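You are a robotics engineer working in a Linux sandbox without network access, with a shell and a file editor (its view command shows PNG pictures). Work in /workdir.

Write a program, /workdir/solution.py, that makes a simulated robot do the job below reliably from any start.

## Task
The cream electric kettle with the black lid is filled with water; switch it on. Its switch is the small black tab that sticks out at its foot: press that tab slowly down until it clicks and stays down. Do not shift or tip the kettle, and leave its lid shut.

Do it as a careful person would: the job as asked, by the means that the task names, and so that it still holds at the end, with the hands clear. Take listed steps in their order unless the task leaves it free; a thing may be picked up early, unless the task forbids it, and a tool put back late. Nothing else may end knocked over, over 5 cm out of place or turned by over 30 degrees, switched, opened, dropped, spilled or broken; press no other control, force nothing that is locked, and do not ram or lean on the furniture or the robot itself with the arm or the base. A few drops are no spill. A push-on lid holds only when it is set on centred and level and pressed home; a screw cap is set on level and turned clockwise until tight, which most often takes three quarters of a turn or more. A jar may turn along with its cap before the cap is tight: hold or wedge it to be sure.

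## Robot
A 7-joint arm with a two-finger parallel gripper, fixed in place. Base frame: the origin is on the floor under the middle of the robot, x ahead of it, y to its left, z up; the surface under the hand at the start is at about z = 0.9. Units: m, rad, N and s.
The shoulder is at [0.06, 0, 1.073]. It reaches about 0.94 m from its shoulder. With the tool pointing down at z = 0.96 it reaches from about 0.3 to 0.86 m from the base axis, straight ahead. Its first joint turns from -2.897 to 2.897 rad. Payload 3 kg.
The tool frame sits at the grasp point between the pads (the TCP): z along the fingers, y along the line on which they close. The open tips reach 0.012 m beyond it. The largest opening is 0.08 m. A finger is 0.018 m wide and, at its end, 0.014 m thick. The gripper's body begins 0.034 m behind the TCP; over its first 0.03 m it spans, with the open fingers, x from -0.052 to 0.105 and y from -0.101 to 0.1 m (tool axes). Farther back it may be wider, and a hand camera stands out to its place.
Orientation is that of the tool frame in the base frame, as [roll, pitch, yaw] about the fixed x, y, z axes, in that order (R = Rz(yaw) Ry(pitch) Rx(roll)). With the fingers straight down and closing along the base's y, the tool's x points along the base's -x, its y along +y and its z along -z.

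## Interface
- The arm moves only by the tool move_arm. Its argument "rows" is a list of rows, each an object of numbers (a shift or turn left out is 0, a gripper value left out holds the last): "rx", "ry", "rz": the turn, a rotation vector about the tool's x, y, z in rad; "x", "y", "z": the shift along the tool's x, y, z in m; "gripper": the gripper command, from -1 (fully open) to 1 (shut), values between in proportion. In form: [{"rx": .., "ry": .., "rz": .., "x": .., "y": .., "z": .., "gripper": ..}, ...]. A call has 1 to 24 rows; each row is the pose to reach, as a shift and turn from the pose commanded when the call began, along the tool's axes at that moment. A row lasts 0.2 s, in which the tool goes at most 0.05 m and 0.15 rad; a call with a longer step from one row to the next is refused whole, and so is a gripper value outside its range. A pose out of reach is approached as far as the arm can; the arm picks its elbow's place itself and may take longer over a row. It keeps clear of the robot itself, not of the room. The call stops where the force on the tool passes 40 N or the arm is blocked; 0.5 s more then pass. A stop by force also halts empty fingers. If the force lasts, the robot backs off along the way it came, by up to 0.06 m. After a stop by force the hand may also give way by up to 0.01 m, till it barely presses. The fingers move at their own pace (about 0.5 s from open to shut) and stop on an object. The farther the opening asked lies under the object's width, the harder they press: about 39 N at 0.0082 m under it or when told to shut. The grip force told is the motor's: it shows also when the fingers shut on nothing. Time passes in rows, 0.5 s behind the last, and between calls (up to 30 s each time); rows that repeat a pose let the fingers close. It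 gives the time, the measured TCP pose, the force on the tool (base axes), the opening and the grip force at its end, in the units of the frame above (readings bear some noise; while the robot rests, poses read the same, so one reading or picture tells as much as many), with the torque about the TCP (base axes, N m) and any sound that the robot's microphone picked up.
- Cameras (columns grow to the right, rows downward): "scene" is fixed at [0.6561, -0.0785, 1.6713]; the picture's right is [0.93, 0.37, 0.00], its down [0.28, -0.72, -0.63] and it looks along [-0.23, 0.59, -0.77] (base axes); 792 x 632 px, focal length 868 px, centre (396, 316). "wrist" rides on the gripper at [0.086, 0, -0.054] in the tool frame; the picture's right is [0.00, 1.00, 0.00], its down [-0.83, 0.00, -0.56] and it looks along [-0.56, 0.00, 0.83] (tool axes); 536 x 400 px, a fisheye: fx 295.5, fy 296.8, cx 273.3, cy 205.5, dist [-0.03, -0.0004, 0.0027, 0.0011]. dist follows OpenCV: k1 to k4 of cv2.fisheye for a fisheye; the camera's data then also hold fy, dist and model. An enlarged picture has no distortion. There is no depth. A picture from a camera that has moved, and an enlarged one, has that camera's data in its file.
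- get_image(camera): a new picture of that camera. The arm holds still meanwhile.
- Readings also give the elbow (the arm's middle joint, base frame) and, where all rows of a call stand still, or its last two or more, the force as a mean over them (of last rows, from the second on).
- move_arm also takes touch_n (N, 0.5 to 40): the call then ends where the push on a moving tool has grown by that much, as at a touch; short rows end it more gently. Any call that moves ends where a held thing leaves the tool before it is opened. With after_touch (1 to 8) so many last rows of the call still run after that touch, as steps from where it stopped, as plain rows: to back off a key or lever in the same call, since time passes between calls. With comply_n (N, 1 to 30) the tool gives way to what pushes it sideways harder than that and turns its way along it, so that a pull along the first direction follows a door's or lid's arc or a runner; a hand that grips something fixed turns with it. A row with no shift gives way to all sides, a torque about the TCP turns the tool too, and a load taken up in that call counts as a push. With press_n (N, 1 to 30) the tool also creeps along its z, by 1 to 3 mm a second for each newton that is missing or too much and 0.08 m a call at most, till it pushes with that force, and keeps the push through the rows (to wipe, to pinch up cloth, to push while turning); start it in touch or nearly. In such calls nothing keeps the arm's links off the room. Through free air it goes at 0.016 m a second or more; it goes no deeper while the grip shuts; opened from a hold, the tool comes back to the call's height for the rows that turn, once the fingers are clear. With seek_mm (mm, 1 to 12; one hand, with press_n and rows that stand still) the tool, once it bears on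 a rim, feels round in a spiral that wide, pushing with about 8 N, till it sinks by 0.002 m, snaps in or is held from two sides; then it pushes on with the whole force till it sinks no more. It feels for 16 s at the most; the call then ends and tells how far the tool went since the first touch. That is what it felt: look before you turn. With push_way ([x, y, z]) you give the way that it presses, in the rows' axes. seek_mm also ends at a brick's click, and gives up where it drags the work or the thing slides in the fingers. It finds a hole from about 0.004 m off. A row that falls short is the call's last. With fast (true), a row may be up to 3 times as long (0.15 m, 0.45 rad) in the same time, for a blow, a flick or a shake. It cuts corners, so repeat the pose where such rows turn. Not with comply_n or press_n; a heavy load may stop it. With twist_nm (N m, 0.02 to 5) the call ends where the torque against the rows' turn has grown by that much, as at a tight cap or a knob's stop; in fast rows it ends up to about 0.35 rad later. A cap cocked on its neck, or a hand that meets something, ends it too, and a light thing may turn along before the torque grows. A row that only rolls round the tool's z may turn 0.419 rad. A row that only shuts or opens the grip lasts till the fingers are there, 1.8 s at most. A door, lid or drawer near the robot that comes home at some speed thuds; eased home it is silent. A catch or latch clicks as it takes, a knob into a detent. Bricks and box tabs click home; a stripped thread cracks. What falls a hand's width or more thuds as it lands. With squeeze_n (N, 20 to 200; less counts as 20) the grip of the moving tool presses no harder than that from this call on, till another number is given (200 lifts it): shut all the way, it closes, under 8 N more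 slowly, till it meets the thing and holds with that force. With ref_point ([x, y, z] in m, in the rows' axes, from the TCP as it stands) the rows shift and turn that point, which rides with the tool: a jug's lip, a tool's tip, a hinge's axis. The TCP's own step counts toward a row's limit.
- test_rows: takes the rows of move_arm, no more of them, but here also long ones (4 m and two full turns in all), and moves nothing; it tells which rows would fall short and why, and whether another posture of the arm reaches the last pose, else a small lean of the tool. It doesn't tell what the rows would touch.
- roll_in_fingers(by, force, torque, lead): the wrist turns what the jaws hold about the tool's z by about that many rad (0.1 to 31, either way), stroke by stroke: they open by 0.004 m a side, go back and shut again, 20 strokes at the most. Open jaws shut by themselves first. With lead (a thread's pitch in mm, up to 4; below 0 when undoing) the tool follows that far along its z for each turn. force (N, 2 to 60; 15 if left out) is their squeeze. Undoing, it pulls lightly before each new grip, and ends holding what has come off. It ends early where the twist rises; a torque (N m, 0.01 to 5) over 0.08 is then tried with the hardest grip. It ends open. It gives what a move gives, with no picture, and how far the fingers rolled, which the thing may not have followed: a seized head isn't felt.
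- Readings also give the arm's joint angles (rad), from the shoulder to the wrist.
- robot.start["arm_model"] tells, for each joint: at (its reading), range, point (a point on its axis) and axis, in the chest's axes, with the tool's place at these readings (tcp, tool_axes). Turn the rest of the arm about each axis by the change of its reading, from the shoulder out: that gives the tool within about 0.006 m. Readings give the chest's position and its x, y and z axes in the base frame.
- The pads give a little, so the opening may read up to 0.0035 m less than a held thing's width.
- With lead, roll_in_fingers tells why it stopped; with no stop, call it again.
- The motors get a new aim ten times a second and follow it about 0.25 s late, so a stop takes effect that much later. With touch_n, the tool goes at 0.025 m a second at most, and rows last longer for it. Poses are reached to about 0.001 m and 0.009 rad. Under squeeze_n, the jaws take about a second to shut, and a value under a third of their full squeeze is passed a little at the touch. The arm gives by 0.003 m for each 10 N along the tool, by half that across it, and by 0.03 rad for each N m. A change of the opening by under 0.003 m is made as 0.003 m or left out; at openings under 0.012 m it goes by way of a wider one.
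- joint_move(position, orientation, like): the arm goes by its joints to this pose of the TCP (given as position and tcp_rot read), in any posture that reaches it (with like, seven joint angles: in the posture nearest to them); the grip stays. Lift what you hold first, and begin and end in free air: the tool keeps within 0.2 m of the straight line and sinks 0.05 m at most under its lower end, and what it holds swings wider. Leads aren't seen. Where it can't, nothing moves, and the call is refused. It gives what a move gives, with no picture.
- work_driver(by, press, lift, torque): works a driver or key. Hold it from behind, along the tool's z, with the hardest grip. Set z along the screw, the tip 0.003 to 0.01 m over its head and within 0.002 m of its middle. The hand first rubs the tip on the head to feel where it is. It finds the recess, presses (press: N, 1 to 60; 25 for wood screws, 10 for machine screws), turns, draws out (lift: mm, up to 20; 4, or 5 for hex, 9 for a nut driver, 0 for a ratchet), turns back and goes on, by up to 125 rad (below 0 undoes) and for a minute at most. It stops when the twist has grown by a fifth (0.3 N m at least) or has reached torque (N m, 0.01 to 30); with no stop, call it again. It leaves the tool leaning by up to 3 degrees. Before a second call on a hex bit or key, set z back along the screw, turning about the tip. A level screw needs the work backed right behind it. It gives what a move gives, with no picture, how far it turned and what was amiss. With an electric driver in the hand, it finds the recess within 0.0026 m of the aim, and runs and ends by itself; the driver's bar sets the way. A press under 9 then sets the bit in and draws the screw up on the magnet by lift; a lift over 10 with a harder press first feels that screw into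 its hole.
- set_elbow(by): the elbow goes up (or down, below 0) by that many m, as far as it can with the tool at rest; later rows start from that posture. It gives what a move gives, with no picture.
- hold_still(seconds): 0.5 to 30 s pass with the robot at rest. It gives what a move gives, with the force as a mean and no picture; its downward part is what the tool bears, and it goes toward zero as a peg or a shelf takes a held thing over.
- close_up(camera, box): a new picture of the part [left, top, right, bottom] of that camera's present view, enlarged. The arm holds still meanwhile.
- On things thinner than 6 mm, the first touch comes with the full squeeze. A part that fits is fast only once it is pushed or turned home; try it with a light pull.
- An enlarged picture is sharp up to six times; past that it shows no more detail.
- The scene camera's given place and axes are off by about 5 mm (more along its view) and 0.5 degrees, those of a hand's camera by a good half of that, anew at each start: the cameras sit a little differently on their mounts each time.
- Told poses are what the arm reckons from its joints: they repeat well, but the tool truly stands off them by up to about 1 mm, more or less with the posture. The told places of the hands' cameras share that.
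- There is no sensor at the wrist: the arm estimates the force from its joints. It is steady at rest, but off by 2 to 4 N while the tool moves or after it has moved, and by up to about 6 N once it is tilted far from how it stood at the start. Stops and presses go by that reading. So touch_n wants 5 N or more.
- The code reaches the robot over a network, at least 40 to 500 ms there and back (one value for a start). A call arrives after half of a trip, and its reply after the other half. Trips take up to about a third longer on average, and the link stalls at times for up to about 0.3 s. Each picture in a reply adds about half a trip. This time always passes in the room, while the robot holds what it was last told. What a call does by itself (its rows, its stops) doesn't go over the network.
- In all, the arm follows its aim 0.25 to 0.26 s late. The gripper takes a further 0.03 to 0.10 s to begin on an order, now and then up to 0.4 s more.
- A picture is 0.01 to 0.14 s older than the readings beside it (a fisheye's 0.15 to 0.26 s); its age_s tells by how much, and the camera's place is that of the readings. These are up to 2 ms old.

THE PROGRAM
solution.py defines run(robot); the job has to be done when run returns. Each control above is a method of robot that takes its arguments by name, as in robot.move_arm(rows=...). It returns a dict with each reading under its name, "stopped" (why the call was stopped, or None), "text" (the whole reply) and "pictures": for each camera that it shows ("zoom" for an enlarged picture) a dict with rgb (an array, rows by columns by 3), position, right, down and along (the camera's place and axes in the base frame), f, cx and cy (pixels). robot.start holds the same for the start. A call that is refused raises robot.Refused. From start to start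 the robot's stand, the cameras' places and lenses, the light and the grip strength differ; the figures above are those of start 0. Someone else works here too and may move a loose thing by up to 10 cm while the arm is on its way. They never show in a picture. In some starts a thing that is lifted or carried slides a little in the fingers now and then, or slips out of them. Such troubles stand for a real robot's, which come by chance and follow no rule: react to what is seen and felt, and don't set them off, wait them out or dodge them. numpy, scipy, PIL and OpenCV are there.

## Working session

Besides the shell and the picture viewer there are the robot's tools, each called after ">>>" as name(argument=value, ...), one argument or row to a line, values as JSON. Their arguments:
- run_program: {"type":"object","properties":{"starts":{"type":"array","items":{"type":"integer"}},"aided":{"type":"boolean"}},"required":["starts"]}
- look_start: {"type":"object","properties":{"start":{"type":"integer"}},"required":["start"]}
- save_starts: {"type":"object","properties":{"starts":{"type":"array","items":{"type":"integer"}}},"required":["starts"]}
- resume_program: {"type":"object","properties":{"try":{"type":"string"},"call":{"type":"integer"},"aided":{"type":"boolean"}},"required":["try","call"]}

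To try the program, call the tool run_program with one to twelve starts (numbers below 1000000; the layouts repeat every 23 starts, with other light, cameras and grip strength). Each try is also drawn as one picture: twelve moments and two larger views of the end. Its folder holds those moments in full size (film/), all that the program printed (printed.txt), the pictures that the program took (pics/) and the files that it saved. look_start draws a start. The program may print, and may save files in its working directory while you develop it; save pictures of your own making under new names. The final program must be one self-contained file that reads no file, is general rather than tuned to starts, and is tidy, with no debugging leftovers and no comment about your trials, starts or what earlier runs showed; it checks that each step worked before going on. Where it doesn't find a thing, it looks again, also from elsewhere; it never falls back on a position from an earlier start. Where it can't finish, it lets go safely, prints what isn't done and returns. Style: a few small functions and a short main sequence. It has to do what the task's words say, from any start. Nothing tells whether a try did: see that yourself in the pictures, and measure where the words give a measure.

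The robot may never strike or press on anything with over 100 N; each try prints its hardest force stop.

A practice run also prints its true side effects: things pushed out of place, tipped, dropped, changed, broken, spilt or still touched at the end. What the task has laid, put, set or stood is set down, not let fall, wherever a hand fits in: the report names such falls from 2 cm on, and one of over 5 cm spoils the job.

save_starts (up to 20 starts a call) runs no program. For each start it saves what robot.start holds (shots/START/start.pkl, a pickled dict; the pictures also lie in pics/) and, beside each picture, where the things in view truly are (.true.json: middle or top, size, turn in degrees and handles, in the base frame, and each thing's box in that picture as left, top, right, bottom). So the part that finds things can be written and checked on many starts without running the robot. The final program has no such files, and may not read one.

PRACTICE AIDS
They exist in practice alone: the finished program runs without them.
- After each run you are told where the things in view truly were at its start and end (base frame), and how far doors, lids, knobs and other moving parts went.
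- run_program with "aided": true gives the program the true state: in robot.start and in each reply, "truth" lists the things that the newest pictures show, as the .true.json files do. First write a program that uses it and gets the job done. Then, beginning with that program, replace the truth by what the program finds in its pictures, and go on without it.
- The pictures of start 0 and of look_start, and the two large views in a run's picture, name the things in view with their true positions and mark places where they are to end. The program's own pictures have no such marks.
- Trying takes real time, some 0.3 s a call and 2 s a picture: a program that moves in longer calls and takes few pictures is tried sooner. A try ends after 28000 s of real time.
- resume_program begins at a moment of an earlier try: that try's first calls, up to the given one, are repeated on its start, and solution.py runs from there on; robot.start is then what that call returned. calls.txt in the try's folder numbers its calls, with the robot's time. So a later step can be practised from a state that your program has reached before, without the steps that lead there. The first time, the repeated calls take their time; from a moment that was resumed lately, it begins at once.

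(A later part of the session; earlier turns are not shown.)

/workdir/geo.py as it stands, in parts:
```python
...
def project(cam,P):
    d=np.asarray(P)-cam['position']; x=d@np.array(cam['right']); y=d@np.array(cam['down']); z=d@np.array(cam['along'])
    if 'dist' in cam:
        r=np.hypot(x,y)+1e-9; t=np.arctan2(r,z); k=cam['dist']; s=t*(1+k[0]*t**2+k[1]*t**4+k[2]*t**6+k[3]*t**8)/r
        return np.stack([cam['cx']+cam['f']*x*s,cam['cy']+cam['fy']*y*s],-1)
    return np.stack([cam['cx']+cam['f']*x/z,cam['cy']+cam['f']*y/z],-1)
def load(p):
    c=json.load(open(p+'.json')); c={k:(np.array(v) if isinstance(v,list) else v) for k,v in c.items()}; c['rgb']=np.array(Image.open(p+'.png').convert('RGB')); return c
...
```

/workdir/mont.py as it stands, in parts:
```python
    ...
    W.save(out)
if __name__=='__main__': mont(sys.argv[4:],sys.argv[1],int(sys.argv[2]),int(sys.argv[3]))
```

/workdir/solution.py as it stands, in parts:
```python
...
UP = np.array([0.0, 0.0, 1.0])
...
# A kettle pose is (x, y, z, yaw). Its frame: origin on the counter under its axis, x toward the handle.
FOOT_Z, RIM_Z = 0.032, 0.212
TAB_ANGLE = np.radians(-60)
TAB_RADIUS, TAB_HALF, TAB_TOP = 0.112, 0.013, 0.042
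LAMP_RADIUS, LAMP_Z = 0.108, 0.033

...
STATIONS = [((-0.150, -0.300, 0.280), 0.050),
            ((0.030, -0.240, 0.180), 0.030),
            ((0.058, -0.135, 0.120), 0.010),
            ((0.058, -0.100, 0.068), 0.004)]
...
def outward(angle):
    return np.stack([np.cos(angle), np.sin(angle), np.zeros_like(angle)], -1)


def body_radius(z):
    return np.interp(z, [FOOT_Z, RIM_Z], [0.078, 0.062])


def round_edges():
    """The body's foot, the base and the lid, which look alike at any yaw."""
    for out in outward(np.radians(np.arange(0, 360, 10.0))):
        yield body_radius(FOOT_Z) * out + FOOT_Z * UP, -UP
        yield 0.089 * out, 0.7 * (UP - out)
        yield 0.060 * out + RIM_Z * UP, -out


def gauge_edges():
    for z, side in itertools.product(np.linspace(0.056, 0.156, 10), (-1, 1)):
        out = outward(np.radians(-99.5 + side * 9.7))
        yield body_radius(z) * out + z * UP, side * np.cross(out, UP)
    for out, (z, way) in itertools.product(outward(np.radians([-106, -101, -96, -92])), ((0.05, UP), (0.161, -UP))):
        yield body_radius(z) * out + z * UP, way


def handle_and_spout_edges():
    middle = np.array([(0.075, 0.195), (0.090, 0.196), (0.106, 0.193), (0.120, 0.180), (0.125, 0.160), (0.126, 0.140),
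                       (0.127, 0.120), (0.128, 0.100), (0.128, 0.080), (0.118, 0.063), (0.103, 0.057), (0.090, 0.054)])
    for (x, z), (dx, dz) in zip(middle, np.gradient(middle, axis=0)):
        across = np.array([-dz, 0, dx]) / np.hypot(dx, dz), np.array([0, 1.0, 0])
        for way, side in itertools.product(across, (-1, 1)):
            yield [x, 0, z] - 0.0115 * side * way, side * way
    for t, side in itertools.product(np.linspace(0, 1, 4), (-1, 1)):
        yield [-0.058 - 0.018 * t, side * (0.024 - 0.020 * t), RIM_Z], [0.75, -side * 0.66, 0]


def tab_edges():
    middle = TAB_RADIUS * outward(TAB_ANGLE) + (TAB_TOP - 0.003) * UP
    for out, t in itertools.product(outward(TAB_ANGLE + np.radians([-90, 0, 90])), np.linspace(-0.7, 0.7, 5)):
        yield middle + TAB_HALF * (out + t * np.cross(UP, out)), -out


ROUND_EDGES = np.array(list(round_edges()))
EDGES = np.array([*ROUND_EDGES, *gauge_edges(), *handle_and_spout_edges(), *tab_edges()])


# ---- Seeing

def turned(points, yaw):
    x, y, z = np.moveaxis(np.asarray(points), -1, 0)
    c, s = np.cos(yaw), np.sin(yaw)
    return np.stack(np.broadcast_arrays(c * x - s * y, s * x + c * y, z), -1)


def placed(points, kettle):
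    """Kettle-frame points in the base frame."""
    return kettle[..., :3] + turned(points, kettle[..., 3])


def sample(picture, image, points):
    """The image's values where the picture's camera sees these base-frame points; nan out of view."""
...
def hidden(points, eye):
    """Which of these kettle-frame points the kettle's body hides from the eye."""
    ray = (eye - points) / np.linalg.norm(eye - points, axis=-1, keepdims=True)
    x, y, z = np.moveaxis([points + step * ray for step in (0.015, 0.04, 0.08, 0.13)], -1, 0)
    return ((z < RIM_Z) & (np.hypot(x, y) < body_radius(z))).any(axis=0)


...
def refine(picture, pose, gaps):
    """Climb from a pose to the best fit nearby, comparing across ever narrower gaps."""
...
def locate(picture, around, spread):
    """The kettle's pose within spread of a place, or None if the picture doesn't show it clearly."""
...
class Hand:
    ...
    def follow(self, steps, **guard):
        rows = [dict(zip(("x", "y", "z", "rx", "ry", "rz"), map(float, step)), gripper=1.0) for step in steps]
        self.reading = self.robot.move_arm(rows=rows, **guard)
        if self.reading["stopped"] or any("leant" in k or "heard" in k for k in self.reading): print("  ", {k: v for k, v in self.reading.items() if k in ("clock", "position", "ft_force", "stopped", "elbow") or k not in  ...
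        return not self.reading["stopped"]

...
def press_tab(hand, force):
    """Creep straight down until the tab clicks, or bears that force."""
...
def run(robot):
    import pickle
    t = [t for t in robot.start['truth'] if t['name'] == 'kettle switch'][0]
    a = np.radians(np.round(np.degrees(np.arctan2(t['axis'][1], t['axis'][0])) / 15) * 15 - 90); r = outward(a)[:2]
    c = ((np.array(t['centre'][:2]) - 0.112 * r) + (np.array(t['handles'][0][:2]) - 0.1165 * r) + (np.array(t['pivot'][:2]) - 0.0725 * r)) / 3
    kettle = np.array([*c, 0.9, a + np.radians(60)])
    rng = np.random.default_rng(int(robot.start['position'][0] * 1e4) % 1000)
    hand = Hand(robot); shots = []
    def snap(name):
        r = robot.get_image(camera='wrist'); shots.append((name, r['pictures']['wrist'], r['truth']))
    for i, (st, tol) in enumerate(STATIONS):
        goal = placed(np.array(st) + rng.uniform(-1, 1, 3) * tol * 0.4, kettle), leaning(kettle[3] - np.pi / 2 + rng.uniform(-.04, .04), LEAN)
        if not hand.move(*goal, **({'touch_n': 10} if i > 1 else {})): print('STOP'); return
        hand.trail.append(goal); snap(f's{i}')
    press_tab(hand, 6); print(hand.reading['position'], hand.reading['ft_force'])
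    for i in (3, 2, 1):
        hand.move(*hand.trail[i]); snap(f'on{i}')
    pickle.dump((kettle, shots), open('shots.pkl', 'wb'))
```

>>> run_program(
  starts=[3,4,6,11,15,17,19,23,25,28,32,36],
  aided=true,
)

```text
start 3: the program ran to its end; ended at 35 s after 25 calls; force stops 0; side effects: none; picture: runs/007_start3/film.png
truly, at the start (base frame, m): kettle switch middle [0.616, 0.353, 0.938], turned to -0.0 degrees (shut 0.0, open 14.0); spoon middle [0.38, 0.557, 0.992], turned -90.0 degrees; utensil crock middle [0.38, 0.565, 0.965], turned -90.0 degrees; kettle lid middle [0.564, 0.45, 1.115], turned to -0.0 degrees (shut 0.0, open 82.0); kettle middle [0.592, 0.45, 1.014], turned 0.0 degrees; kettle base middle [0.56, 0.448, 0.911], turned -90.0 degrees
truly, at the end (base frame, m): kettle switch middle [0.615, 0.354, 0.928], turned to 14.0 degrees (shut 0.0, open 14.0); dishwasher wall switch middle [0.785, 0.18, 1.143], turned to 7.0 degrees (shut -7.0, open 7.0); kettle base plug middle [0.788, 0.34, 1.04], turned -90.0 degrees; kettle lid middle [0.564, 0.45, 1.115], turned to -0.0 degrees (shut 0.0, open 82.0); kettle middle [0.592, 0.45, 1.014], turned 0.0 degrees; kettle base cord middle [0.739, 0.374, 0.926]; kettle base middle [0.56, 0.448, 0.911], turned -90.0 degrees; spoon middle [0.38, 0.557, 0.992], turned -90.0 degrees; utensil crock middle [0.38, 0.565, 0.965], turned -90.0 degrees
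truly, parts that move: kettle switch turns from 0 (shut) to 14 (open) degrees: -0 at the start, -0 to 14 on the way, 14 at the end; kettle lid turns from 0 (shut) to 82 (open) degrees: -0 at the start, -0 to -0 on the way, -0 at the end; dishwasher wall switch turns from -7 (shut) to 7 (open) degrees: 7 at the start, 7 to 7 on the way, 7 at the end
   {'stopped': None, 'clock': 28.6, 'position': [0.6175, 0.3495, 0.9502], 'ft_force': [0.7, 0.7, 0.8], 'elbow': [0.3141, -0.069, 1.267], 'heard': 'click'}
[0.6175, 0.3495, 0.9502] [0.7, 0.7, 0.8]

start 4: the program ran to its end; ended at 30 s after 27 calls; force stops 0; side effects: none; picture: runs/007_start4/film.png
truly, at the start (base frame, m): kettle switch middle [0.221, 0.65, 0.938], turned to -0.0 degrees (shut 0.0, open 14.0); dishwasher wall switch middle [0.463, 0.647, 1.143], turned to 7.0 degrees (shut -7.0, open 7.0)
truly, at the end (base frame, m): kettle switch middle [0.22, 0.65, 0.928], turned to 14.0 degrees (shut 0.0, open 14.0); dishwasher wall switch middle [0.463, 0.647, 1.143], turned to 7.0 degrees (shut -7.0, open 7.0); kettle lid middle [0.115, 0.682, 1.115], turned to -0.0 degrees (shut 0.0, open 82.0); kettle base plug middle [0.352, 0.762, 1.04], turned -45.0 degrees; kettle middle [0.135, 0.701, 1.014], turned 45.0 degrees; kettle base cord middle [0.293, 0.752, 0.926]; kettle base middle [0.115, 0.677, 0.911], turned -45.0 degrees; spoon middle [-0.09, 0.627, 0.992], turned -45.0 degrees; utensil crock middle [-0.095, 0.633, 0.965], turned -45.0 degrees
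truly, parts that move: kettle switch turns from 0 (shut) to 14 (open) degrees: -0 at the start, -0 to 14 on the way, 14 at the end; dishwasher wall switch turns from -7 (shut) to 7 (open) degrees: 7 at the start, 7 to 7 on the way, 7 at the end; kettle lid turns from 0 (shut) to 82 (open) degrees: -0 at the start, -0 to -0 on the way, -0 at the end
   {'stopped': None, 'clock': 26.0, 'position': [0.2251, 0.6475, 0.9493], 'ft_force': [0.2, 0.7, 2.5], 'elbow': [0.101, 0.2029, 1.3249], 'heard': 'click'}
[0.2251, 0.6475, 0.9493] [0.2, 0.7, 2.5]

start 6: the program ran to its end; ended at 32 s after 27 calls; force stops 0; side effects: none; picture: runs/007_start6/film.png
truly, at the start (base frame, m): kettle switch middle [0.615, 0.353, 0.938], turned to -0.0 degrees (shut 0.0, open 14.0); dishwasher wall switch middle [0.785, 0.18, 1.143], turned to 7.0 degrees (shut -7.0, open 7.0); kettle lid middle [0.563, 0.451, 1.115], turned to -0.0 degrees (shut 0.0, open 82.0)
truly, at the end (base frame, m): kettle switch middle [0.615, 0.354, 0.928], turned to 14.0 degrees (shut 0.0, open 14.0); dishwasher wall switch middle [0.785, 0.18, 1.143], turned to 7.0 degrees (shut -7.0, open 7.0); kettle base plug middle [0.788, 0.34, 1.04], turned -90.0 degrees; kettle lid middle [0.563, 0.451, 1.115], turned to -0.0 degrees (shut 0.0, open 82.0); kettle middle [0.591, 0.45, 1.014], turned 0.0 degrees; kettle base cord middle [0.739, 0.374, 0.926]; kettle base middle [0.56, 0.448, 0.911], turned -90.0 degrees; spoon middle [0.38, 0.557, 0.992], turned -90.0 degrees; utensil crock middle [0.38, 0.565, 0.965], turned -90.0 degrees
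truly, parts that move: kettle switch turns from 0 (shut) to 14 (open) degrees: -0 at the start, -0 to 14 on the way, 14 at the end; dishwasher wall switch turns from -7 (shut) to 7 (open) degrees: 7 at the start, 7 to 7 on the way, 7 at the end; kettle lid turns from 0 (shut) to 82 (open) degrees: -0 at the start, -0 to -0 on the way, -0 at the end
   {'stopped': None, 'clock': 27.2, 'position': [0.6176, 0.3509, 0.9508], 'ft_force': [0.8, 0.5, 0.1], 'elbow': [0.217, 0.125, 1.3309], 'heard': 'click'}
[0.6176, 0.3509, 0.9508] [0.8, 0.5, 0.1]

start 11: the program ran to its end; ended at 43 s after 26 calls; force stops 0; side effects: none; picture: runs/007_start11/film.png
truly, at the start (base frame, m): kettle switch middle [0.221, 0.65, 0.938], turned to -0.0 degrees (shut 0.0, open 14.0); kettle lid middle [0.115, 0.682, 1.115], turned to -0.0 degrees (shut 0.0, open 82.0); kettle middle [0.135, 0.701, 1.014], turned 45.0 degrees; kettle base plug middle [0.352, 0.762, 1.04], turned -45.0 degrees; spoon middle [-0.09, 0.627, 0.992], turned -45.0 degrees
truly, at the end (base frame, m): kettle switch middle [0.22, 0.65, 0.928], turned to 14.0 degrees (shut 0.0, open 14.0); kettle base plug middle [0.352, 0.762, 1.04], turned -45.0 degrees; kettle lid middle [0.115, 0.682, 1.115], turned to -0.0 degrees (shut 0.0, open 82.0); kettle middle [0.135, 0.701, 1.014], turned 45.0 degrees; kettle base cord middle [0.293, 0.752, 0.926]; kettle base middle [0.115, 0.677, 0.911], turned -45.0 degrees; spoon middle [-0.09, 0.627, 0.992], turned -45.0 degrees; utensil crock middle [-0.095, 0.633, 0.965], turned -45.0 degrees
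truly, parts that move: kettle switch turns from 0 (shut) to 14 (open) degrees: -0 at the start, -0 to 14 on the way, 14 at the end; kettle lid turns from 0 (shut) to 82 (open) degrees: -0 at the start, -0 to -0 on the way, -0 at the end
   {'stopped': None, 'clock': 35.1, 'position': [0.2236, 0.6492, 0.9515], 'ft_force': [-1.0, -1.6, -0.5], 'elbow': [0.045, 0.223, 1.3109], 'heard': 'click'}
[0.2236, 0.6492, 0.9515] [-1.0, -1.6, -0.5]

start 15: the program ran to its end; ended at 11 s after 5 calls; force stops 0; side effects: none; picture: runs/007_start15/film.png
truly, at the start (base frame, m): kettle switch middle [0.221, 0.65, 0.938], turned to -0.0 degrees (shut 0.0, open 14.0); spoon middle [-0.09, 0.627, 0.992], turned -45.0 degrees; utensil crock middle [-0.095, 0.633, 0.965], turned -45.0 degrees; kettle lid middle [0.115, 0.682, 1.115], turned to -0.0 degrees (shut 0.0, open 82.0)
truly, at the end (base frame, m): kettle switch middle [0.221, 0.65, 0.938], turned to -0.0 degrees (shut 0.0, open 14.0); kettle base plug middle [0.352, 0.762, 1.04], turned -45.0 degrees; kettle lid middle [0.115, 0.682, 1.115], turned to -0.0 degrees (shut 0.0, open 82.0); kettle middle [0.135, 0.701, 1.014], turned 45.0 degrees; kettle base cord middle [0.293, 0.752, 0.926]; kettle base middle [0.115, 0.677, 0.911], turned -45.0 degrees; spoon middle [-0.09, 0.627, 0.992], turned -45.0 degrees; utensil crock middle [-0.095, 0.633, 0.965], turned -45.0 degrees
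truly, parts that move: kettle switch turns from 0 (shut) to 14 (open) degrees: -0 at the start, -0 to -0 on the way, -0 at the end; kettle lid turns from 0 (shut) to 82 (open) degrees: -0 at the start, -0 to -0 on the way, -0 at the end; dishwasher wall switch turns from -7 (shut) to 7 (open) degrees: 7 at the start, 7 to 7 on the way, 7 at the end
STOP

start 17: the program ran to its end; ended at 38 s after 25 calls; force stops 0; side effects: none; picture: runs/007_start17/film.png
truly, at the start (base frame, m): kettle switch middle [0.256, 0.685, 0.938], turned to -0.0 degrees (shut 0.0, open 14.0)
truly, at the end (base frame, m): kettle switch middle [0.255, 0.685, 0.928], turned to 14.0 degrees (shut 0.0, open 14.0); dishwasher wall switch middle [0.498, 0.682, 1.143], turned to 7.0 degrees (shut -7.0, open 7.0); kettle base plug middle [0.388, 0.798, 1.04], turned -45.0 degrees; kettle lid middle [0.151, 0.717, 1.115], turned to -0.0 degrees (shut 0.0, open 82.0); kettle middle [0.171, 0.736, 1.014], turned 45.0 degrees; kettle base cord middle [0.328, 0.787, 0.926]; kettle base middle [0.15, 0.713, 0.911], turned -45.0 degrees; spoon middle [-0.054, 0.662, 0.992], turned -45.0 degrees; utensil crock middle [-0.06, 0.668, 0.965], turned -45.0 degrees
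truly, parts that move: kettle switch turns from 0 (shut) to 14 (open) degrees: -0 at the start, -0 to 14 on the way, 14 at the end; kettle lid turns from 0 (shut) to 82 (open) degrees: -0 at the start, -0 to -0 on the way, -0 at the end; dishwasher wall switch turns from -7 (shut) to 7 (open) degrees: 7 at the start, 7 to 7 on the way, 7 at the end
   {'stopped': None, 'clock': 31.4, 'position': [0.2592, 0.6839, 0.9502], 'ft_force': [1.2, -1.4, 2.6], 'elbow': [0.105, 0.2361, 1.294], 'heard': 'click'}
[0.2592, 0.6839, 0.9502] [1.2, -1.4, 2.6]

start 19: the program ran to its end; ended at 35 s after 25 calls; force stops 0; side effects: none; picture: runs/007_start19/film.png
truly, at the start (base frame, m): kettle switch middle [0.256, 0.685, 0.938], turned to -0.0 degrees (shut 0.0, open 14.0); spoon middle [-0.054, 0.662, 0.992], turned -45.0 degrees; utensil crock middle [-0.06, 0.668, 0.965], turned -45.0 degrees; kettle lid middle [0.15, 0.717, 1.115], turned to -0.0 degrees (shut 0.0, open 82.0)
truly, at the end (base frame, m): kettle switch middle [0.255, 0.686, 0.928], turned to 14.0 degrees (shut 0.0, open 14.0); kettle base plug middle [0.387, 0.798, 1.04], turned -45.0 degrees; kettle lid middle [0.15, 0.717, 1.115], turned to -0.0 degrees (shut 0.0, open 82.0); kettle middle [0.17, 0.736, 1.014], turned 45.0 degrees; kettle base cord middle [0.328, 0.787, 0.926]; kettle base middle [0.15, 0.713, 0.911], turned -45.0 degrees; spoon middle [-0.054, 0.662, 0.992], turned -45.0 degrees; utensil crock middle [-0.06, 0.668, 0.965], turned -45.0 degrees
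truly, parts that move: kettle switch turns from 0 (shut) to 14 (open) degrees: -0 at the start, -0 to 14 on the way, 14 at the end; kettle lid turns from 0 (shut) to 82 (open) degrees: -0 at the start, -0 to -0 on the way, -0 at the end
   {'stopped': None, 'clock': 29.2, 'position': [0.2586, 0.6849, 0.9511], 'ft_force': [-0.7, -1.2, 3.8], 'elbow': [0.09, 0.2401, 1.292], 'heard': 'click'}
[0.2586, 0.6849, 0.9511] [-0.7, -1.2, 3.8]

start 23: the program ran to its end; ended at 30 s after 25 calls; force stops 0; side effects: none; picture: runs/007_start23/film.png
truly, at the start (base frame, m): kettle switch middle [0.615, 0.353, 0.938], turned to -0.0 degrees (shut 0.0, open 14.0); dishwasher wall switch middle [0.785, 0.18, 1.143], turned to 7.0 degrees (shut -7.0, open 7.0)
truly, at the end (base frame, m): kettle switch middle [0.615, 0.354, 0.928], turned to 14.0 degrees (shut 0.0, open 14.0); dishwasher wall switch middle [0.785, 0.18, 1.143], turned to 7.0 degrees (shut -7.0, open 7.0); kettle base plug middle [0.788, 0.34, 1.04], turned -90.0 degrees; kettle lid middle [0.563, 0.451, 1.115], turned to -0.0 degrees (shut 0.0, open 82.0); kettle middle [0.591, 0.45, 1.014], turned 0.0 degrees; kettle base cord middle [0.739, 0.374, 0.926]; kettle base middle [0.56, 0.448, 0.911], turned -90.0 degrees; spoon middle [0.38, 0.557, 0.992], turned -90.0 degrees; utensil crock middle [0.38, 0.565, 0.965], turned -90.0 degrees
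truly, parts that move: kettle switch turns from 0 (shut) to 14 (open) degrees: -0 at the start, -0 to 14 on the way, 14 at the end; dishwasher wall switch turns from -7 (shut) to 7 (open) degrees: 7 at the start, 7 to 7 on the way, 7 at the end; kettle lid turns from 0 (shut) to 82 (open) degrees: -0 at the start, -0 to -0 on the way, -0 at the end
   {'stopped': None, 'clock': 25.2, 'position': [0.6176, 0.3487, 0.9507], 'ft_force': [0.1, -0.5, -0.4], 'elbow': [0.2219, 0.114, 1.333], 'heard': 'click'}
[0.6176, 0.3487, 0.9507] [0.1, -0.5, -0.4]

start 25: the program ran to its end; ended at 33 s after 26 calls; force stops 0; side effects: none; picture: runs/007_start25/film.png
truly, at the start (base frame, m): kettle switch middle [0.256, 0.685, 0.938], turned to -0.0 degrees (shut 0.0, open 14.0)
truly, at the end (base frame, m): kettle switch middle [0.255, 0.685, 0.928], turned to 14.0 degrees (shut 0.0, open 14.0); dishwasher wall switch middle [0.498, 0.682, 1.143], turned to 7.0 degrees (shut -7.0, open 7.0); kettle base plug middle [0.388, 0.798, 1.04], turned -45.0 degrees; kettle lid middle [0.151, 0.717, 1.115], turned to -0.0 degrees (shut 0.0, open 82.0); kettle middle [0.171, 0.736, 1.014], turned 45.0 degrees; kettle base cord middle [0.328, 0.787, 0.926]; kettle base middle [0.15, 0.713, 0.911], turned -45.0 degrees; spoon middle [-0.054, 0.662, 0.992], turned -45.0 degrees; utensil crock middle [-0.06, 0.668, 0.965], turned -45.0 degrees
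truly, parts that move: kettle switch turns from 0 (shut) to 14 (open) degrees: -0 at the start, -0 to 14 on the way, 14 at the end; kettle lid turns from 0 (shut) to 82 (open) degrees: -0 at the start, -0 to -0 on the way, -0 at the end; dishwasher wall switch turns from -7 (shut) to 7 (open) degrees: 7 at the start, 7 to 7 on the way, 7 at the end
   {'stopped': None, 'clock': 28.1, 'position': [0.2607, 0.685, 0.9503], 'ft_force': [-0.8, 1.0, 0.6], 'elbow': [0.1351, 0.225, 1.2981], 'heard': 'click'}
[0.2607, 0.685, 0.9503] [-0.8, 1.0, 0.6]

start 28: the program ran to its end; ended at 29 s after 25 calls; force stops 0; side effects: none; picture: runs/007_start28/film.png
truly, at the start (base frame, m): kettle switch middle [0.256, 0.685, 0.938], turned to -0.0 degrees (shut 0.0, open 14.0); spoon middle [-0.054, 0.662, 0.992], turned -45.0 degrees; utensil crock middle [-0.06, 0.668, 0.965], turned -45.0 degrees; kettle lid middle [0.151, 0.717, 1.115], turned to -0.0 degrees (shut 0.0, open 82.0); kettle middle [0.171, 0.736, 1.014], turned 45.0 degrees
truly, at the end (base frame, m): kettle switch middle [0.255, 0.685, 0.928], turned to 14.0 degrees (shut 0.0, open 14.0); kettle base plug middle [0.388, 0.798, 1.04], turned -45.0 degrees; kettle lid middle [0.151, 0.717, 1.115], turned to -0.0 degrees (shut 0.0, open 82.0); kettle middle [0.171, 0.736, 1.014], turned 45.0 degrees; kettle base cord middle [0.328, 0.787, 0.926]; kettle base middle [0.15, 0.713, 0.911], turned -45.0 degrees; spoon middle [-0.054, 0.662, 0.992], turned -45.0 degrees; utensil crock middle [-0.06, 0.668, 0.965], turned -45.0 degrees
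truly, parts that move: kettle switch turns from 0 (shut) to 14 (open) degrees: -0 at the start, -0 to 14 on the way, 14 at the end; kettle lid turns from 0 (shut) to 82 (open) degrees: -0 at the start, -0 to -0 on the way, -0 at the end; dishwasher wall switch turns from -7 (shut) to 7 (open) degrees: 7 at the start, 7 to 7 on the way, 7 at the end
   {'stopped': None, 'clock': 25.1, 'position': [0.2584, 0.6835, 0.9507], 'ft_force': [0.9, 0.9, -0.6], 'elbow': [0.0641, 0.2518, 1.281], 'heard': 'click'}
[0.2584, 0.6835, 0.9507] [0.9, 0.9, -0.6]

start 32: the program ran to its end; ended at 30 s after 26 calls; force stops 0; side effects: none; picture: runs/007_start32/film.png
truly, at the start (base frame, m): kettle switch middle [0.221, 0.65, 0.938], turned to -0.0 degrees (shut 0.0, open 14.0); dishwasher wall switch middle [0.463, 0.647, 1.143], turned to 7.0 degrees (shut -7.0, open 7.0)
truly, at the end (base frame, m): kettle switch middle [0.22, 0.65, 0.928], turned to 14.0 degrees (shut 0.0, open 14.0); dishwasher wall switch middle [0.463, 0.647, 1.143], turned to 7.0 degrees (shut -7.0, open 7.0); kettle base plug middle [0.352, 0.762, 1.04], turned -45.0 degrees; kettle lid middle [0.115, 0.682, 1.115], turned to -0.0 degrees (shut 0.0, open 82.0); kettle middle [0.135, 0.701, 1.014], turned 45.0 degrees; kettle base cord middle [0.293, 0.752, 0.926]; kettle base middle [0.115, 0.677, 0.911], turned -45.0 degrees; spoon middle [-0.09, 0.627, 0.992], turned -45.0 degrees; utensil crock middle [-0.095, 0.633, 0.965], turned -45.0 degrees
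truly, parts that move: kettle switch turns from 0 (shut) to 14 (open) degrees: -0 at the start, -0 to 14 on the way, 14 at the end; dishwasher wall switch turns from -7 (shut) to 7 (open) degrees: 7 at the start, 7 to 7 on the way, 7 at the end; kettle lid turns from 0 (shut) to 82 (open) degrees: -0 at the start, -0 to -0 on the way, -0 at the end
   {'stopped': None, 'clock': 25.8, 'position': [0.2251, 0.6473, 0.9508], 'ft_force': [-1.5, 2.5, 2.2], 'elbow': [0.1082, 0.197, 1.329], 'heard': 'click'}
[0.2251, 0.6473, 0.9508] [-1.5, 2.5, 2.2]

start 36: the program ran to its end; ended at 35 s after 26 calls; force stops 0; side effects: none; picture: runs/007_start36/film.png
truly, at the start (base frame, m): kettle switch middle [0.221, 0.65, 0.938], turned to -0.0 degrees (shut 0.0, open 14.0); dishwasher wall switch middle [0.463, 0.647, 1.143], turned to 7.0 degrees (shut -7.0, open 7.0)
truly, at the end (base frame, m): kettle switch middle [0.22, 0.65, 0.928], turned to 14.0 degrees (shut 0.0, open 14.0); dishwasher wall switch middle [0.463, 0.647, 1.143], turned to 7.0 degrees (shut -7.0, open 7.0); kettle base plug middle [0.352, 0.762, 1.04], turned -45.0 degrees; kettle lid middle [0.115, 0.682, 1.115], turned to -0.0 degrees (shut 0.0, open 82.0); kettle middle [0.135, 0.701, 1.014], turned 45.0 degrees; kettle base cord middle [0.293, 0.752, 0.926]; kettle base middle [0.115, 0.677, 0.911], turned -45.0 degrees; spoon middle [-0.09, 0.627, 0.992], turned -45.0 degrees; utensil crock middle [-0.095, 0.633, 0.965], turned -45.0 degrees
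truly, parts that move: kettle switch turns from 0 (shut) to 14 (open) degrees: -0 at the start, -0 to 14 on the way, 14 at the end; dishwasher wall switch turns from -7 (shut) to 7 (open) degrees: 7 at the start, 7 to 7 on the way, 7 at the end; kettle lid turns from 0 (shut) to 82 (open) degrees: -0 at the start, -0 to -0 on the way, -0 at the end
   {'stopped': None, 'clock': 29.1, 'position': [0.2245, 0.6487, 0.9509], 'ft_force': [0.8, 0.6, 1.8], 'elbow': [0.105, 0.2019, 1.326], 'heard': 'click'}
[0.2245, 0.6487, 0.9509] [0.8, 0.6, 1.8]
```

```bash
cd /workdir; cat runs/007_start15/calls.txt; cat runs/007_start15/pics/00[1-9]*.json; echo; head -8 runs/007_start11/calls.txt; head -8 runs/007_start3/calls.txt
cp solution.py collect.py
python3 - <<'E'
s=open('collect.py').read()
s=s.replace('''        if self.reading["stopped"] or any(''','''        print([l for l in self.reading["text"].split("\\n") if not l.startswith(("chest", "grip", "finger", "ft_t", "joints"))])
        if self.reading["stopped"] or any(''')
s=s.replace("print('STOP'); return","print('STOP', goal[0], goal[1].as_euler('xyz')); return").replace("    press_tab(hand, 6);","    return\n    press_tab(hand, 6);")
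open('solution.py','w').write(s)
E
```

```text
1 5.0 s move_arm
2 5.3 s get_image
3 7.7 s move_arm
4 7.9 s get_image
5 10.5 s move_arm
{"position": [0.2716, 0.2947, 1.1809], "right": [-0.6933, -0.7206, -0.0017], "down": [-0.3132, 0.2993, 0.9013], "along": [-0.6491, 0.6254, -0.4332], "f": 295.5, "cx": 273.3, "cy": 205.5, "fy": 296.8, "dist": [-0.03, -0.0004, 0.0027, 0.0011], "model": "fisheye", "age_s": 0.227}{"position": [0.3766, 0.4514, 1.0934], "right": [-0.707, -0.7073, 0.0036], "down": [-0.3091, 0.3135, 0.8979], "along": [-0.6361, 0.6336, -0.4402], "f": 295.5, "cx": 273.3, "cy": 205.5, "fy": 296.8, "dist": [-0.03, -0.0004, 0.0027, 0.0011], "model": "fisheye", "age_s": 0.216}
1 5.0 s move_arm
2 5.4 s get_image
3 8.2 s move_arm
4 8.6 s get_image
5 15.2 s move_arm
6 15.7 s get_image
7 19.7 s move_arm
8 20.3 s get_image
1 3.7 s move_arm
2 4.0 s get_image
3 6.5 s move_arm
4 6.8 s get_image
5 13.2 s move_arm
6 13.5 s get_image
7 17.1 s move_arm
8 17.4 s get_image
```

>>> run_program(
  starts=[15],
  aided=true,
)

```text
start 15: the program ran to its end; ended at 11 s after 5 calls; force stops 0; side effects: none; picture: runs/008_start15/film.png
truly, at the start (base frame, m): kettle switch middle [0.221, 0.65, 0.938], turned to -0.0 degrees (shut 0.0, open 14.0); spoon middle [-0.09, 0.627, 0.992], turned -45.0 degrees; utensil crock middle [-0.095, 0.633, 0.965], turned -45.0 degrees; kettle lid middle [0.115, 0.682, 1.115], turned to -0.0 degrees (shut 0.0, open 82.0)
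truly, at the end (base frame, m): kettle switch middle [0.221, 0.65, 0.938], turned to -0.0 degrees (shut 0.0, open 14.0); kettle base plug middle [0.352, 0.762, 1.04], turned -45.0 degrees; kettle lid middle [0.115, 0.682, 1.115], turned to -0.0 degrees (shut 0.0, open 82.0); kettle middle [0.135, 0.701, 1.014], turned 45.0 degrees; kettle base cord middle [0.293, 0.752, 0.926]; kettle base middle [0.115, 0.677, 0.911], turned -45.0 degrees; spoon middle [-0.09, 0.627, 0.992], turned -45.0 degrees; utensil crock middle [-0.095, 0.633, 0.965], turned -45.0 degrees
truly, parts that move: kettle switch turns from 0 (shut) to 14 (open) degrees: -0 at the start, -0 to -0 on the way, -0 at the end; kettle lid turns from 0 (shut) to 82 (open) degrees: -0 at the start, -0 to -0 on the way, -0 at the end; dishwasher wall switch turns from -7 (shut) to 7 (open) degrees: 7 at the start, 7 to 7 on the way, 7 at the end
['clock: 5.0', 'position: [0.1988, 0.3648, 1.1776]', 'tcp_rot: [-3.142, 0.523, -0.763]', 'ft_force: [0.4, 1.3, 0.7]', 'joint angles: [2.152, -1.08, -0.857, 2.475, -0.368, 1.171, -0.789]', 'elbow: [0.251, -0.1769, 1.269]']
['clock: 7.7', 'position: [0.3055, 0.5219, 1.0893]', 'tcp_rot: [-3.14, 0.524, -0.786]', 'ft_force: [0.6, 0.7, 1.1]', 'joint angles: [2.716, -0.812, -1.478, 2.072, -0.407, 0.953, -0.974]', 'elbow: [0.2979, -0.0179, 1.2961]']
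['clock: 10.5', 'position: [0.2884, 0.556, 1.0688]', 'tcp_rot: [-3.142, 0.523, -0.794]', 'ft_force: [1.3, 0.8, 0.7]', 'joint angles: [2.859, -0.798, -1.581, 2.035, -0.415, 0.887, -0.939]', 'elbow: [0.3009, 0.0161, 1.293]', 'out of reach, approached as far as the arm can: row 2 (row 2: joint 1 at its end (1 is at the shoulder); short by 0.011 m and 0.0 rad)']
STOP [0.25011867 0.62851963 1.02302371] [ 3.14159265  0.52359878 -0.80723054]
```

```bash
cd /workdir; cp main_v1.py solution.py; python3 - <<'E'
s=open('solution.py').read()
a=s.index('def round_edges'); b=s.index('# ---- Seeing')
s=s[:a]+'''def round_edges():
    """The body's foot, the base and the lid, which look alike at any yaw."""
    for out in outward(np.radians(np.arange(0, 360, 10.0))):
        yield body_radius(FOOT_Z) * out + FOOT_Z * UP, -UP
        yield 0.090 * out, 0.7 * (UP - out)
        yield 0.060 * out + RIM_Z * UP, -out


def gauge_edges():
    """The water gauge: a dark panel with a paler strip down its left half."""
    for z, (along, way) in itertools.product(np.linspace(0.056, 0.156, 10), ((-0.012, 1), (0.001, 1), (0.012, -1))):
        out = outward(GAUGE_ANGLE + along / body_radius(z))
        yield body_radius(z) * out + z * UP, way * np.cross(UP, out)
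    for along, (z, way) in itertools.product(np.linspace(-0.009, 0.009, 4), ((0.05, UP), (0.161, -UP))):
        yield body_radius(z) * outward(GAUGE_ANGLE + along / body_radius(z)) + z * UP, way


def handle_and_spout_edges():
    middle = np.array([(0.075, 0.195), (0.090, 0.196), (0.106, 0.193), (0.120, 0.180), (0.125, 0.160), (0.126, 0.140),
                       (0.127, 0.120), (0.128, 0.100), (0.128, 0.080), (0.118, 0.063), (0.103, 0.057), (0.090, 0.054)])
    for (x, z), (dx, dz) in zip(middle, np.gradient(middle, axis=0)):
        across = np.array([-dz, 0, dx]) / np.hypot(dx, dz), np.array([0, 1.0, 0])
        for way, side in itertools.product(across, (-1, 1)):
            yield [x, 0, z] - 0.0115 * side * way, side * way
    for t, side in itertools.product(np.linspace(0, 1, 4), (-1, 1)):
        yield [-0.058 - 0.018 * t, side * (0.024 - 0.020 * t), RIM_Z], [0.75, -side * 0.66, 0]


def tab_edges():
    """The tab's stem, where it stands out against the cream body."""
    out, across = outward(TAB_ANGLE), outward(TAB_ANGLE + np.pi / 2)
    for t in np.linspace(-1, 1, 4):
        yield 0.078 * out + 0.004 * t * across + 0.040 * UP, -UP
        for side in (-1, 1):
            yield (0.081 + 0.002 * t) * out - 0.0055 * side * across + 0.038 * UP, side * across


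ROUND_EDGES = np.array(list(round_edges()))
EDGES = np.array([*ROUND_EDGES, *gauge_edges(), *handle_and_spout_edges(), *tab_edges()])


'''+s[b:]
s=s.replace('''TAB_ANGLE = np.radians(-60)
TAB_RADIUS, TAB_HALF, TAB_TOP = 0.112, 0.013, 0.042
''','''GAUGE_ANGLE, TAB_ANGLE = np.radians([-100, -60])
''')
open('solution.py','w').write(s)
E
cat > cal.py <<'E'
import glob,warnings,io,contextlib; warnings.simplefilter('ignore')
from geo import *
import solution as S
def data(names=('s0','s1','s2','s3')):
    for f in sorted(glob.glob('runs/007_*/shots.pkl')):
        k,sh=pickle.load(open(f,'rb'))
        for n,c,t in sh:
            if n in names: yield f.split('/')[1],n,c,k
def offsets(c,pose):
    E=S.EDGES; g=np.log(c['rgb'][...,:2].mean(-1,dtype=np.float32)+12); ts=np.arange(-0.004,0.0041,0.00025)
    P=lambda t:S.sample(c,g,S.placed(E[:,0][None]+t[:,None,None]*E[:,1][None],pose))
    d=np.nan_to_num(P(ts-0.001)-P(ts+0.001)); i=d.argmax(0); ok=(d.max(0)>0.25)&(i>0)&(i<len(ts)-1)&~S.hidden(E[:,0],S.turned(c['position']-pose[:3],-pose[3]))
    return np.where(ok,ts[i],np.nan)*1000
def report(O):
    O=np.array(O); m=np.where(np.isfinite(O).sum(0)>=len(O)/6,np.nanmedian(O,0),np.nan); np.set_printoptions(precision=1,suppress=True,linewidth=200,nanstr='.')
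    print('foot',m[0:108:3][16:]);print('base',m[1:108:3][16:]);print('lid',m[2:108:3])
    print('gauge',m[108:138].reshape(-1,3).T,m[138:146].reshape(-1,2).T); print('handle',m[146:194].reshape(-1,4).T);print('spout',m[194:202]);print('stem',m[202:].reshape(-1,3).T)
if __name__=='__main__':
    O=[];O2=[];R={}
    for f,n,c,k in data():
        p=S.refine(c,k,(0.003,0.002,0.001)); O.append(offsets(c,k));O2.append(offsets(c,p))
        e=S.turned(S.placed(S.STATIONS[-1][0],p)-S.placed(S.STATIONS[-1][0],k),-k[3])*1000
        R.setdefault(n,[]).append([*S.turned(p[:3]-k[:3],-k[3])*1000,np.degrees(p[3]-k[3]),*e])
    print('AT TRUTH');report(O);print('AT FIT');report(O2)
    for n,r in R.items(): print(n,'mean',np.mean(r,0),'sd',np.std(r,0))
E
python3 cal.py
```

```text
AT TRUTH
foot [  .   .   .   . 0.5 1.4 1.9 0.8 0.5 0.6 0.8 0.5 0.5 0.5 0.3 0.1 1.  1.1 0.5 2.1]
base [   .    . -0.5  2.   1.6  0.5  0.5  0.  -0.2 -0.5 -1.2 -1.7 -2.  -2.2 -1.5 -0.2 -0.2 -0.4  0.     .]
lid [   .    .    .    .    .    .    .    .    .    .    .    .    .    .    .    .    .    .    .    .    .    .    .    .    .    .    .    .    .    .    .  0.4  0.5  1.  -1.5 -1.5]
gauge [[-0.7 -0.6 -0.2 -0.2 -0.2 -0.2  0.   0.5  0.5  1. ]
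 [ 0.5 -0.7 -0.5 -0.2 -0.7 -0.2 -0.2 -0.5 -0.1 -2. ]
 [-0.5  0.  -0.2 -0.2  0.3 -0.1 -0.2 -0.2  0.8  0.6]] [[-0.5 -0.2 -0.5 -0.2]
 [ 1.9  1.5  2.   1.8]]
handle [[ 2.8  2.3  2.   0.3  0.5  0.4  0.8  0.5  1.   0.8  0.8  0. ]
 [-1.9 -1.  -0.2 -0.2  0.8  0.   0.5  0.5 -0.4 -1.  -0.4 -0.4]
 [   .    .    .    .    .    .    .    .    .    .    .    .]
 [   .    .    .    .    .    .    .    .    . -0.5    .    .]]
spout [  .   .   .   .   .   .   .   .]
stem [[ 1.   1.5  1.3  1.3]
 [ 0.3  0.   0.3  0.5]
 [-0.7  0.1  0.3 -0.2]]
AT FIT
foot [   .    .    . -0.2 -0.2  0.1  1.  -0.7 -1.  -0.5  0.   0.   0.3  0.5  2.  -0.2  1.8  1.5  2.   3.5]
base [   .    .  2.   0.4  2.1  2.   2.   2.1  1.8  1.3  0.3 -0.7 -2.2 -3.  -0.2 -0.2 -0.5 -0.7 -1.5 -0.9]
lid [   .    .    .    .    .    .    .    .    .    .    .    .    .    .    .    .    .    .  0.3    .    .    .    .    .    .    .    .    .    .  1.5  0.5  1.   0.8  0.8  0.  -1.4]
gauge [[-1.  -0.5 -0.2  0.   0.3  0.5  0.8  1.3  1.5  1.9]
 [ 1.  -1.1 -1.  -0.5 -0.5 -0.5 -0.2 -0.2  0.  -1.5]
 [-0.5 -0.2  0.  -0.2  0.   0.   0.   0.5  0.5  1. ]] [[0.4 0.3 0.3 0.1]
 [0.8 0.8 1.  1. ]]
handle [[ 1.6  0.8  1.   0.3  0.8  1.   0.8  1.   1.   1.3  0.3 -0.1]
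 [-0.5 -0.2  1.  -0.4 -0.7 -0.2  0.3  0.8  0.3 -0.7 -0.2  0.5]
 [   .    .    .    .    .    .    .    .    .    .    .    .]
 [   .    .    .    .    .    .    . -2.7 -1.   0.5 -1.4    .]]
spout [  .   .   .   .   .   .   .   .]
stem [[ 1.3  1.   1.   1. ]
 [-1.2 -1.  -0.7 -0.7]
 [ 1.3  0.8  0.3 -0.2]]
s0 mean [ 0.7  0.6 -1.2 -0.9 -0.8 -0.2 -1.2] sd [2.3 3.2 2.4 0.3 2.3 3.2 2.4]
s1 mean [-0.9 -2.5  0.7  0.6  0.1 -1.9  0.7] sd [2.4 2.8 2.2 0.6 2.1 2.4 2.2]
s2 mean [-0.4 -2.6  0.6  0.7  0.8 -1.9  0.6] sd [2.  3.3 3.4 1.  2.5 3.2 3.4]
s3 mean [-0.6 -3.6  0.5  1.5  2.  -2.1  0.5] sd [2.3 2.9 2.6 0.6 2.3 2.5 2.6]
```

```bash
cd /workdir; python3 - <<'E'
s=open('solution.py').read()
s=s.replace('yield 0.090 * out','yield 0.091 * out').replace('(0.161, -UP)','(0.159, -UP)').replace('FOOT_Z, RIM_Z = 0.032','FOOT_Z, RIM_Z = 0.0315')
s=s.replace('(0.075, 0.195), (0.090, 0.196), (0.106, 0.193)','(0.075, 0.193), (0.090, 0.194), (0.106, 0.192)').replace('0.0115 * side','0.011 * side').replace('across + 0.040 * UP','across + 0.039 * UP')
open('solution.py','w').write(s)
E
cat > t2.py <<'E'
from cal import *
import sys,re
def loc(c,around,spread):
    b=io.StringIO()
    with contextlib.redirect_stdout(b): p=S.locate(c,around,spread)
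    return p,b.getvalue().strip()
if __name__=='__main__':
  np.set_printoptions(precision=1,suppress=True,linewidth=200)
  rng=np.random.default_rng(0);R={}
  for f,n,c,k in data():
    for j in range(3):
        p,ev=loc(c,k[:2]+rng.uniform(-.1,.1,2),0.15)
        if p is None: print(f,n,'NONE',ev);continue
        e=S.turned(S.placed(S.STATIONS[-1][0],p)-S.placed(S.STATIONS[-1][0],k),-k[3])*1000;dy=np.degrees((p[3]-k[3]+np.pi)%(2*np.pi)-np.pi)
        v=[float(x) for x in re.findall(r'-?\d+',ev)]
        R.setdefault(n,[]).append([dy,*e,v[0],v[1]])
        if abs(dy)>3 or abs(e).max()>8: print(f,n,round(dy,1),e,ev)
  for n,r in R.items(): print(n,'mean',np.mean(r,0),'sd',np.std(r,0),'min',np.min(r,0),'max',np.max(r,0))
E
export OMP_NUM_THREADS=1; python3 t2.py
```

```text
007_start11 s3 -4.4 [-4.9 -3.9  6. ] ev [39.  7.  6.  3.]
007_start11 s3 -4.4 [-4.8 -4.   6. ] ev [39. 11. 11.  4.]
007_start19 s1 NONE ev [20. -0. -4. -8.]
007_start19 s3 -3.7 [-5.9 -3.1 -0. ] ev [39.  9.  6. -1.]
007_start23 s3 -2.1 [-9.2 -0.8  0.7] ev [39.  8.  8.  1.]
007_start25 s1 -2.1 [  0.4 -11.1   1. ] ev [52.  1. -4. -7.]
007_start25 s1 -2.1 [  0.4 -11.    1. ] ev [51.  4.  3.  0.]
007_start25 s2 -1.1 [  2.4 -10.1   0.7] ev [54.  7.  7. -1.]
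007_start25 s2 -1.4 [ 2.1 -9.8  0.3] ev [49. 11.  9.  2.]
007_start25 s3 -1.2 [ 2.3 -8.5 -2. ] ev [39. 10.  6. -1.]
007_start25 s3 -1.1 [ 2.3 -8.4 -2. ] ev [39.  6.  4.  1.]
007_start4 s1 NONE ev [24.  2. -6. -7.]
007_start4 s1 NONE ev [24. -4. -5. -7.]
007_start4 s1 -1.6 [-1.2 -8.4  2.3] ev [52. -0. -0. -5.]
s0 mean [-1.1 -1.1 -0.8 -0.4 76.5  1.9] sd [0.2 2.2 3.3 2.4 2.1 6.1] min [ -1.4  -5.4  -7.3  -3.7  74.  -12. ] max [-0.7  1.7  4.9  5.7 82.  16. ]
s1 mean [ 0.1 -0.2 -2.3  1.2 53.1  4.6] sd [1.1 2.6 3.6 2.5 3.  9.3] min [ -2.8  -7.4 -11.1  -3.   48.   -5. ] max [ 1.4  3.1  3.8  7.3 57.  51. ]
s2 mean [ 0.4  0.4 -1.5  0.9 54.  11. ] sd [0.7 2.1 3.5 2.7 1.8 3. ] min [ -1.4  -2.5 -10.1  -3.7  49.    4. ] max [ 1.6  3.8  5.6  7.3 57.  15. ]
s3 mean [ 0.5  0.5 -1.9  0.6 38.9  7.4] sd [1.8 3.3 3.  2.5 1.7 2.6] min [-4.4 -9.2 -8.5 -3.  36.   2. ] max [ 1.9  4.7  3.1  7.3 42.  12. ]
```

```bash
cd /workdir; python3 - <<'E'
from cal import *
rows={}
for f,n,c,k in data(('s1','s2','on1','on2')):
    p=S.refine(c,k,(0.004,0.002))
    a=np.arange(-0.025,0.025,0.0004); o=S.outward(S.TAB_ANGLE); t=S.outward(S.TAB_ANGLE+np.pi/2)
    P=S.placed(S.LAMP_RADIUS*o+S.LAMP_Z*S.UP+a[:,None,None]*o+a[None,:,None]*t,p)
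    uv=project(c,P).astype(np.float32); im=cv2.remap(c['rgb'],uv[...,0],uv[...,1],cv2.INTER_LINEAR)
    cv2.rectangle(im,(40,40),(85,85),(255,0,0),1)
    rows.setdefault(n,[]).append(im)
Image.fromarray(np.vstack([np.hstack(r) for r in rows.values()])).save('/tmp/a.png')
E
```

```text
(no output)
```

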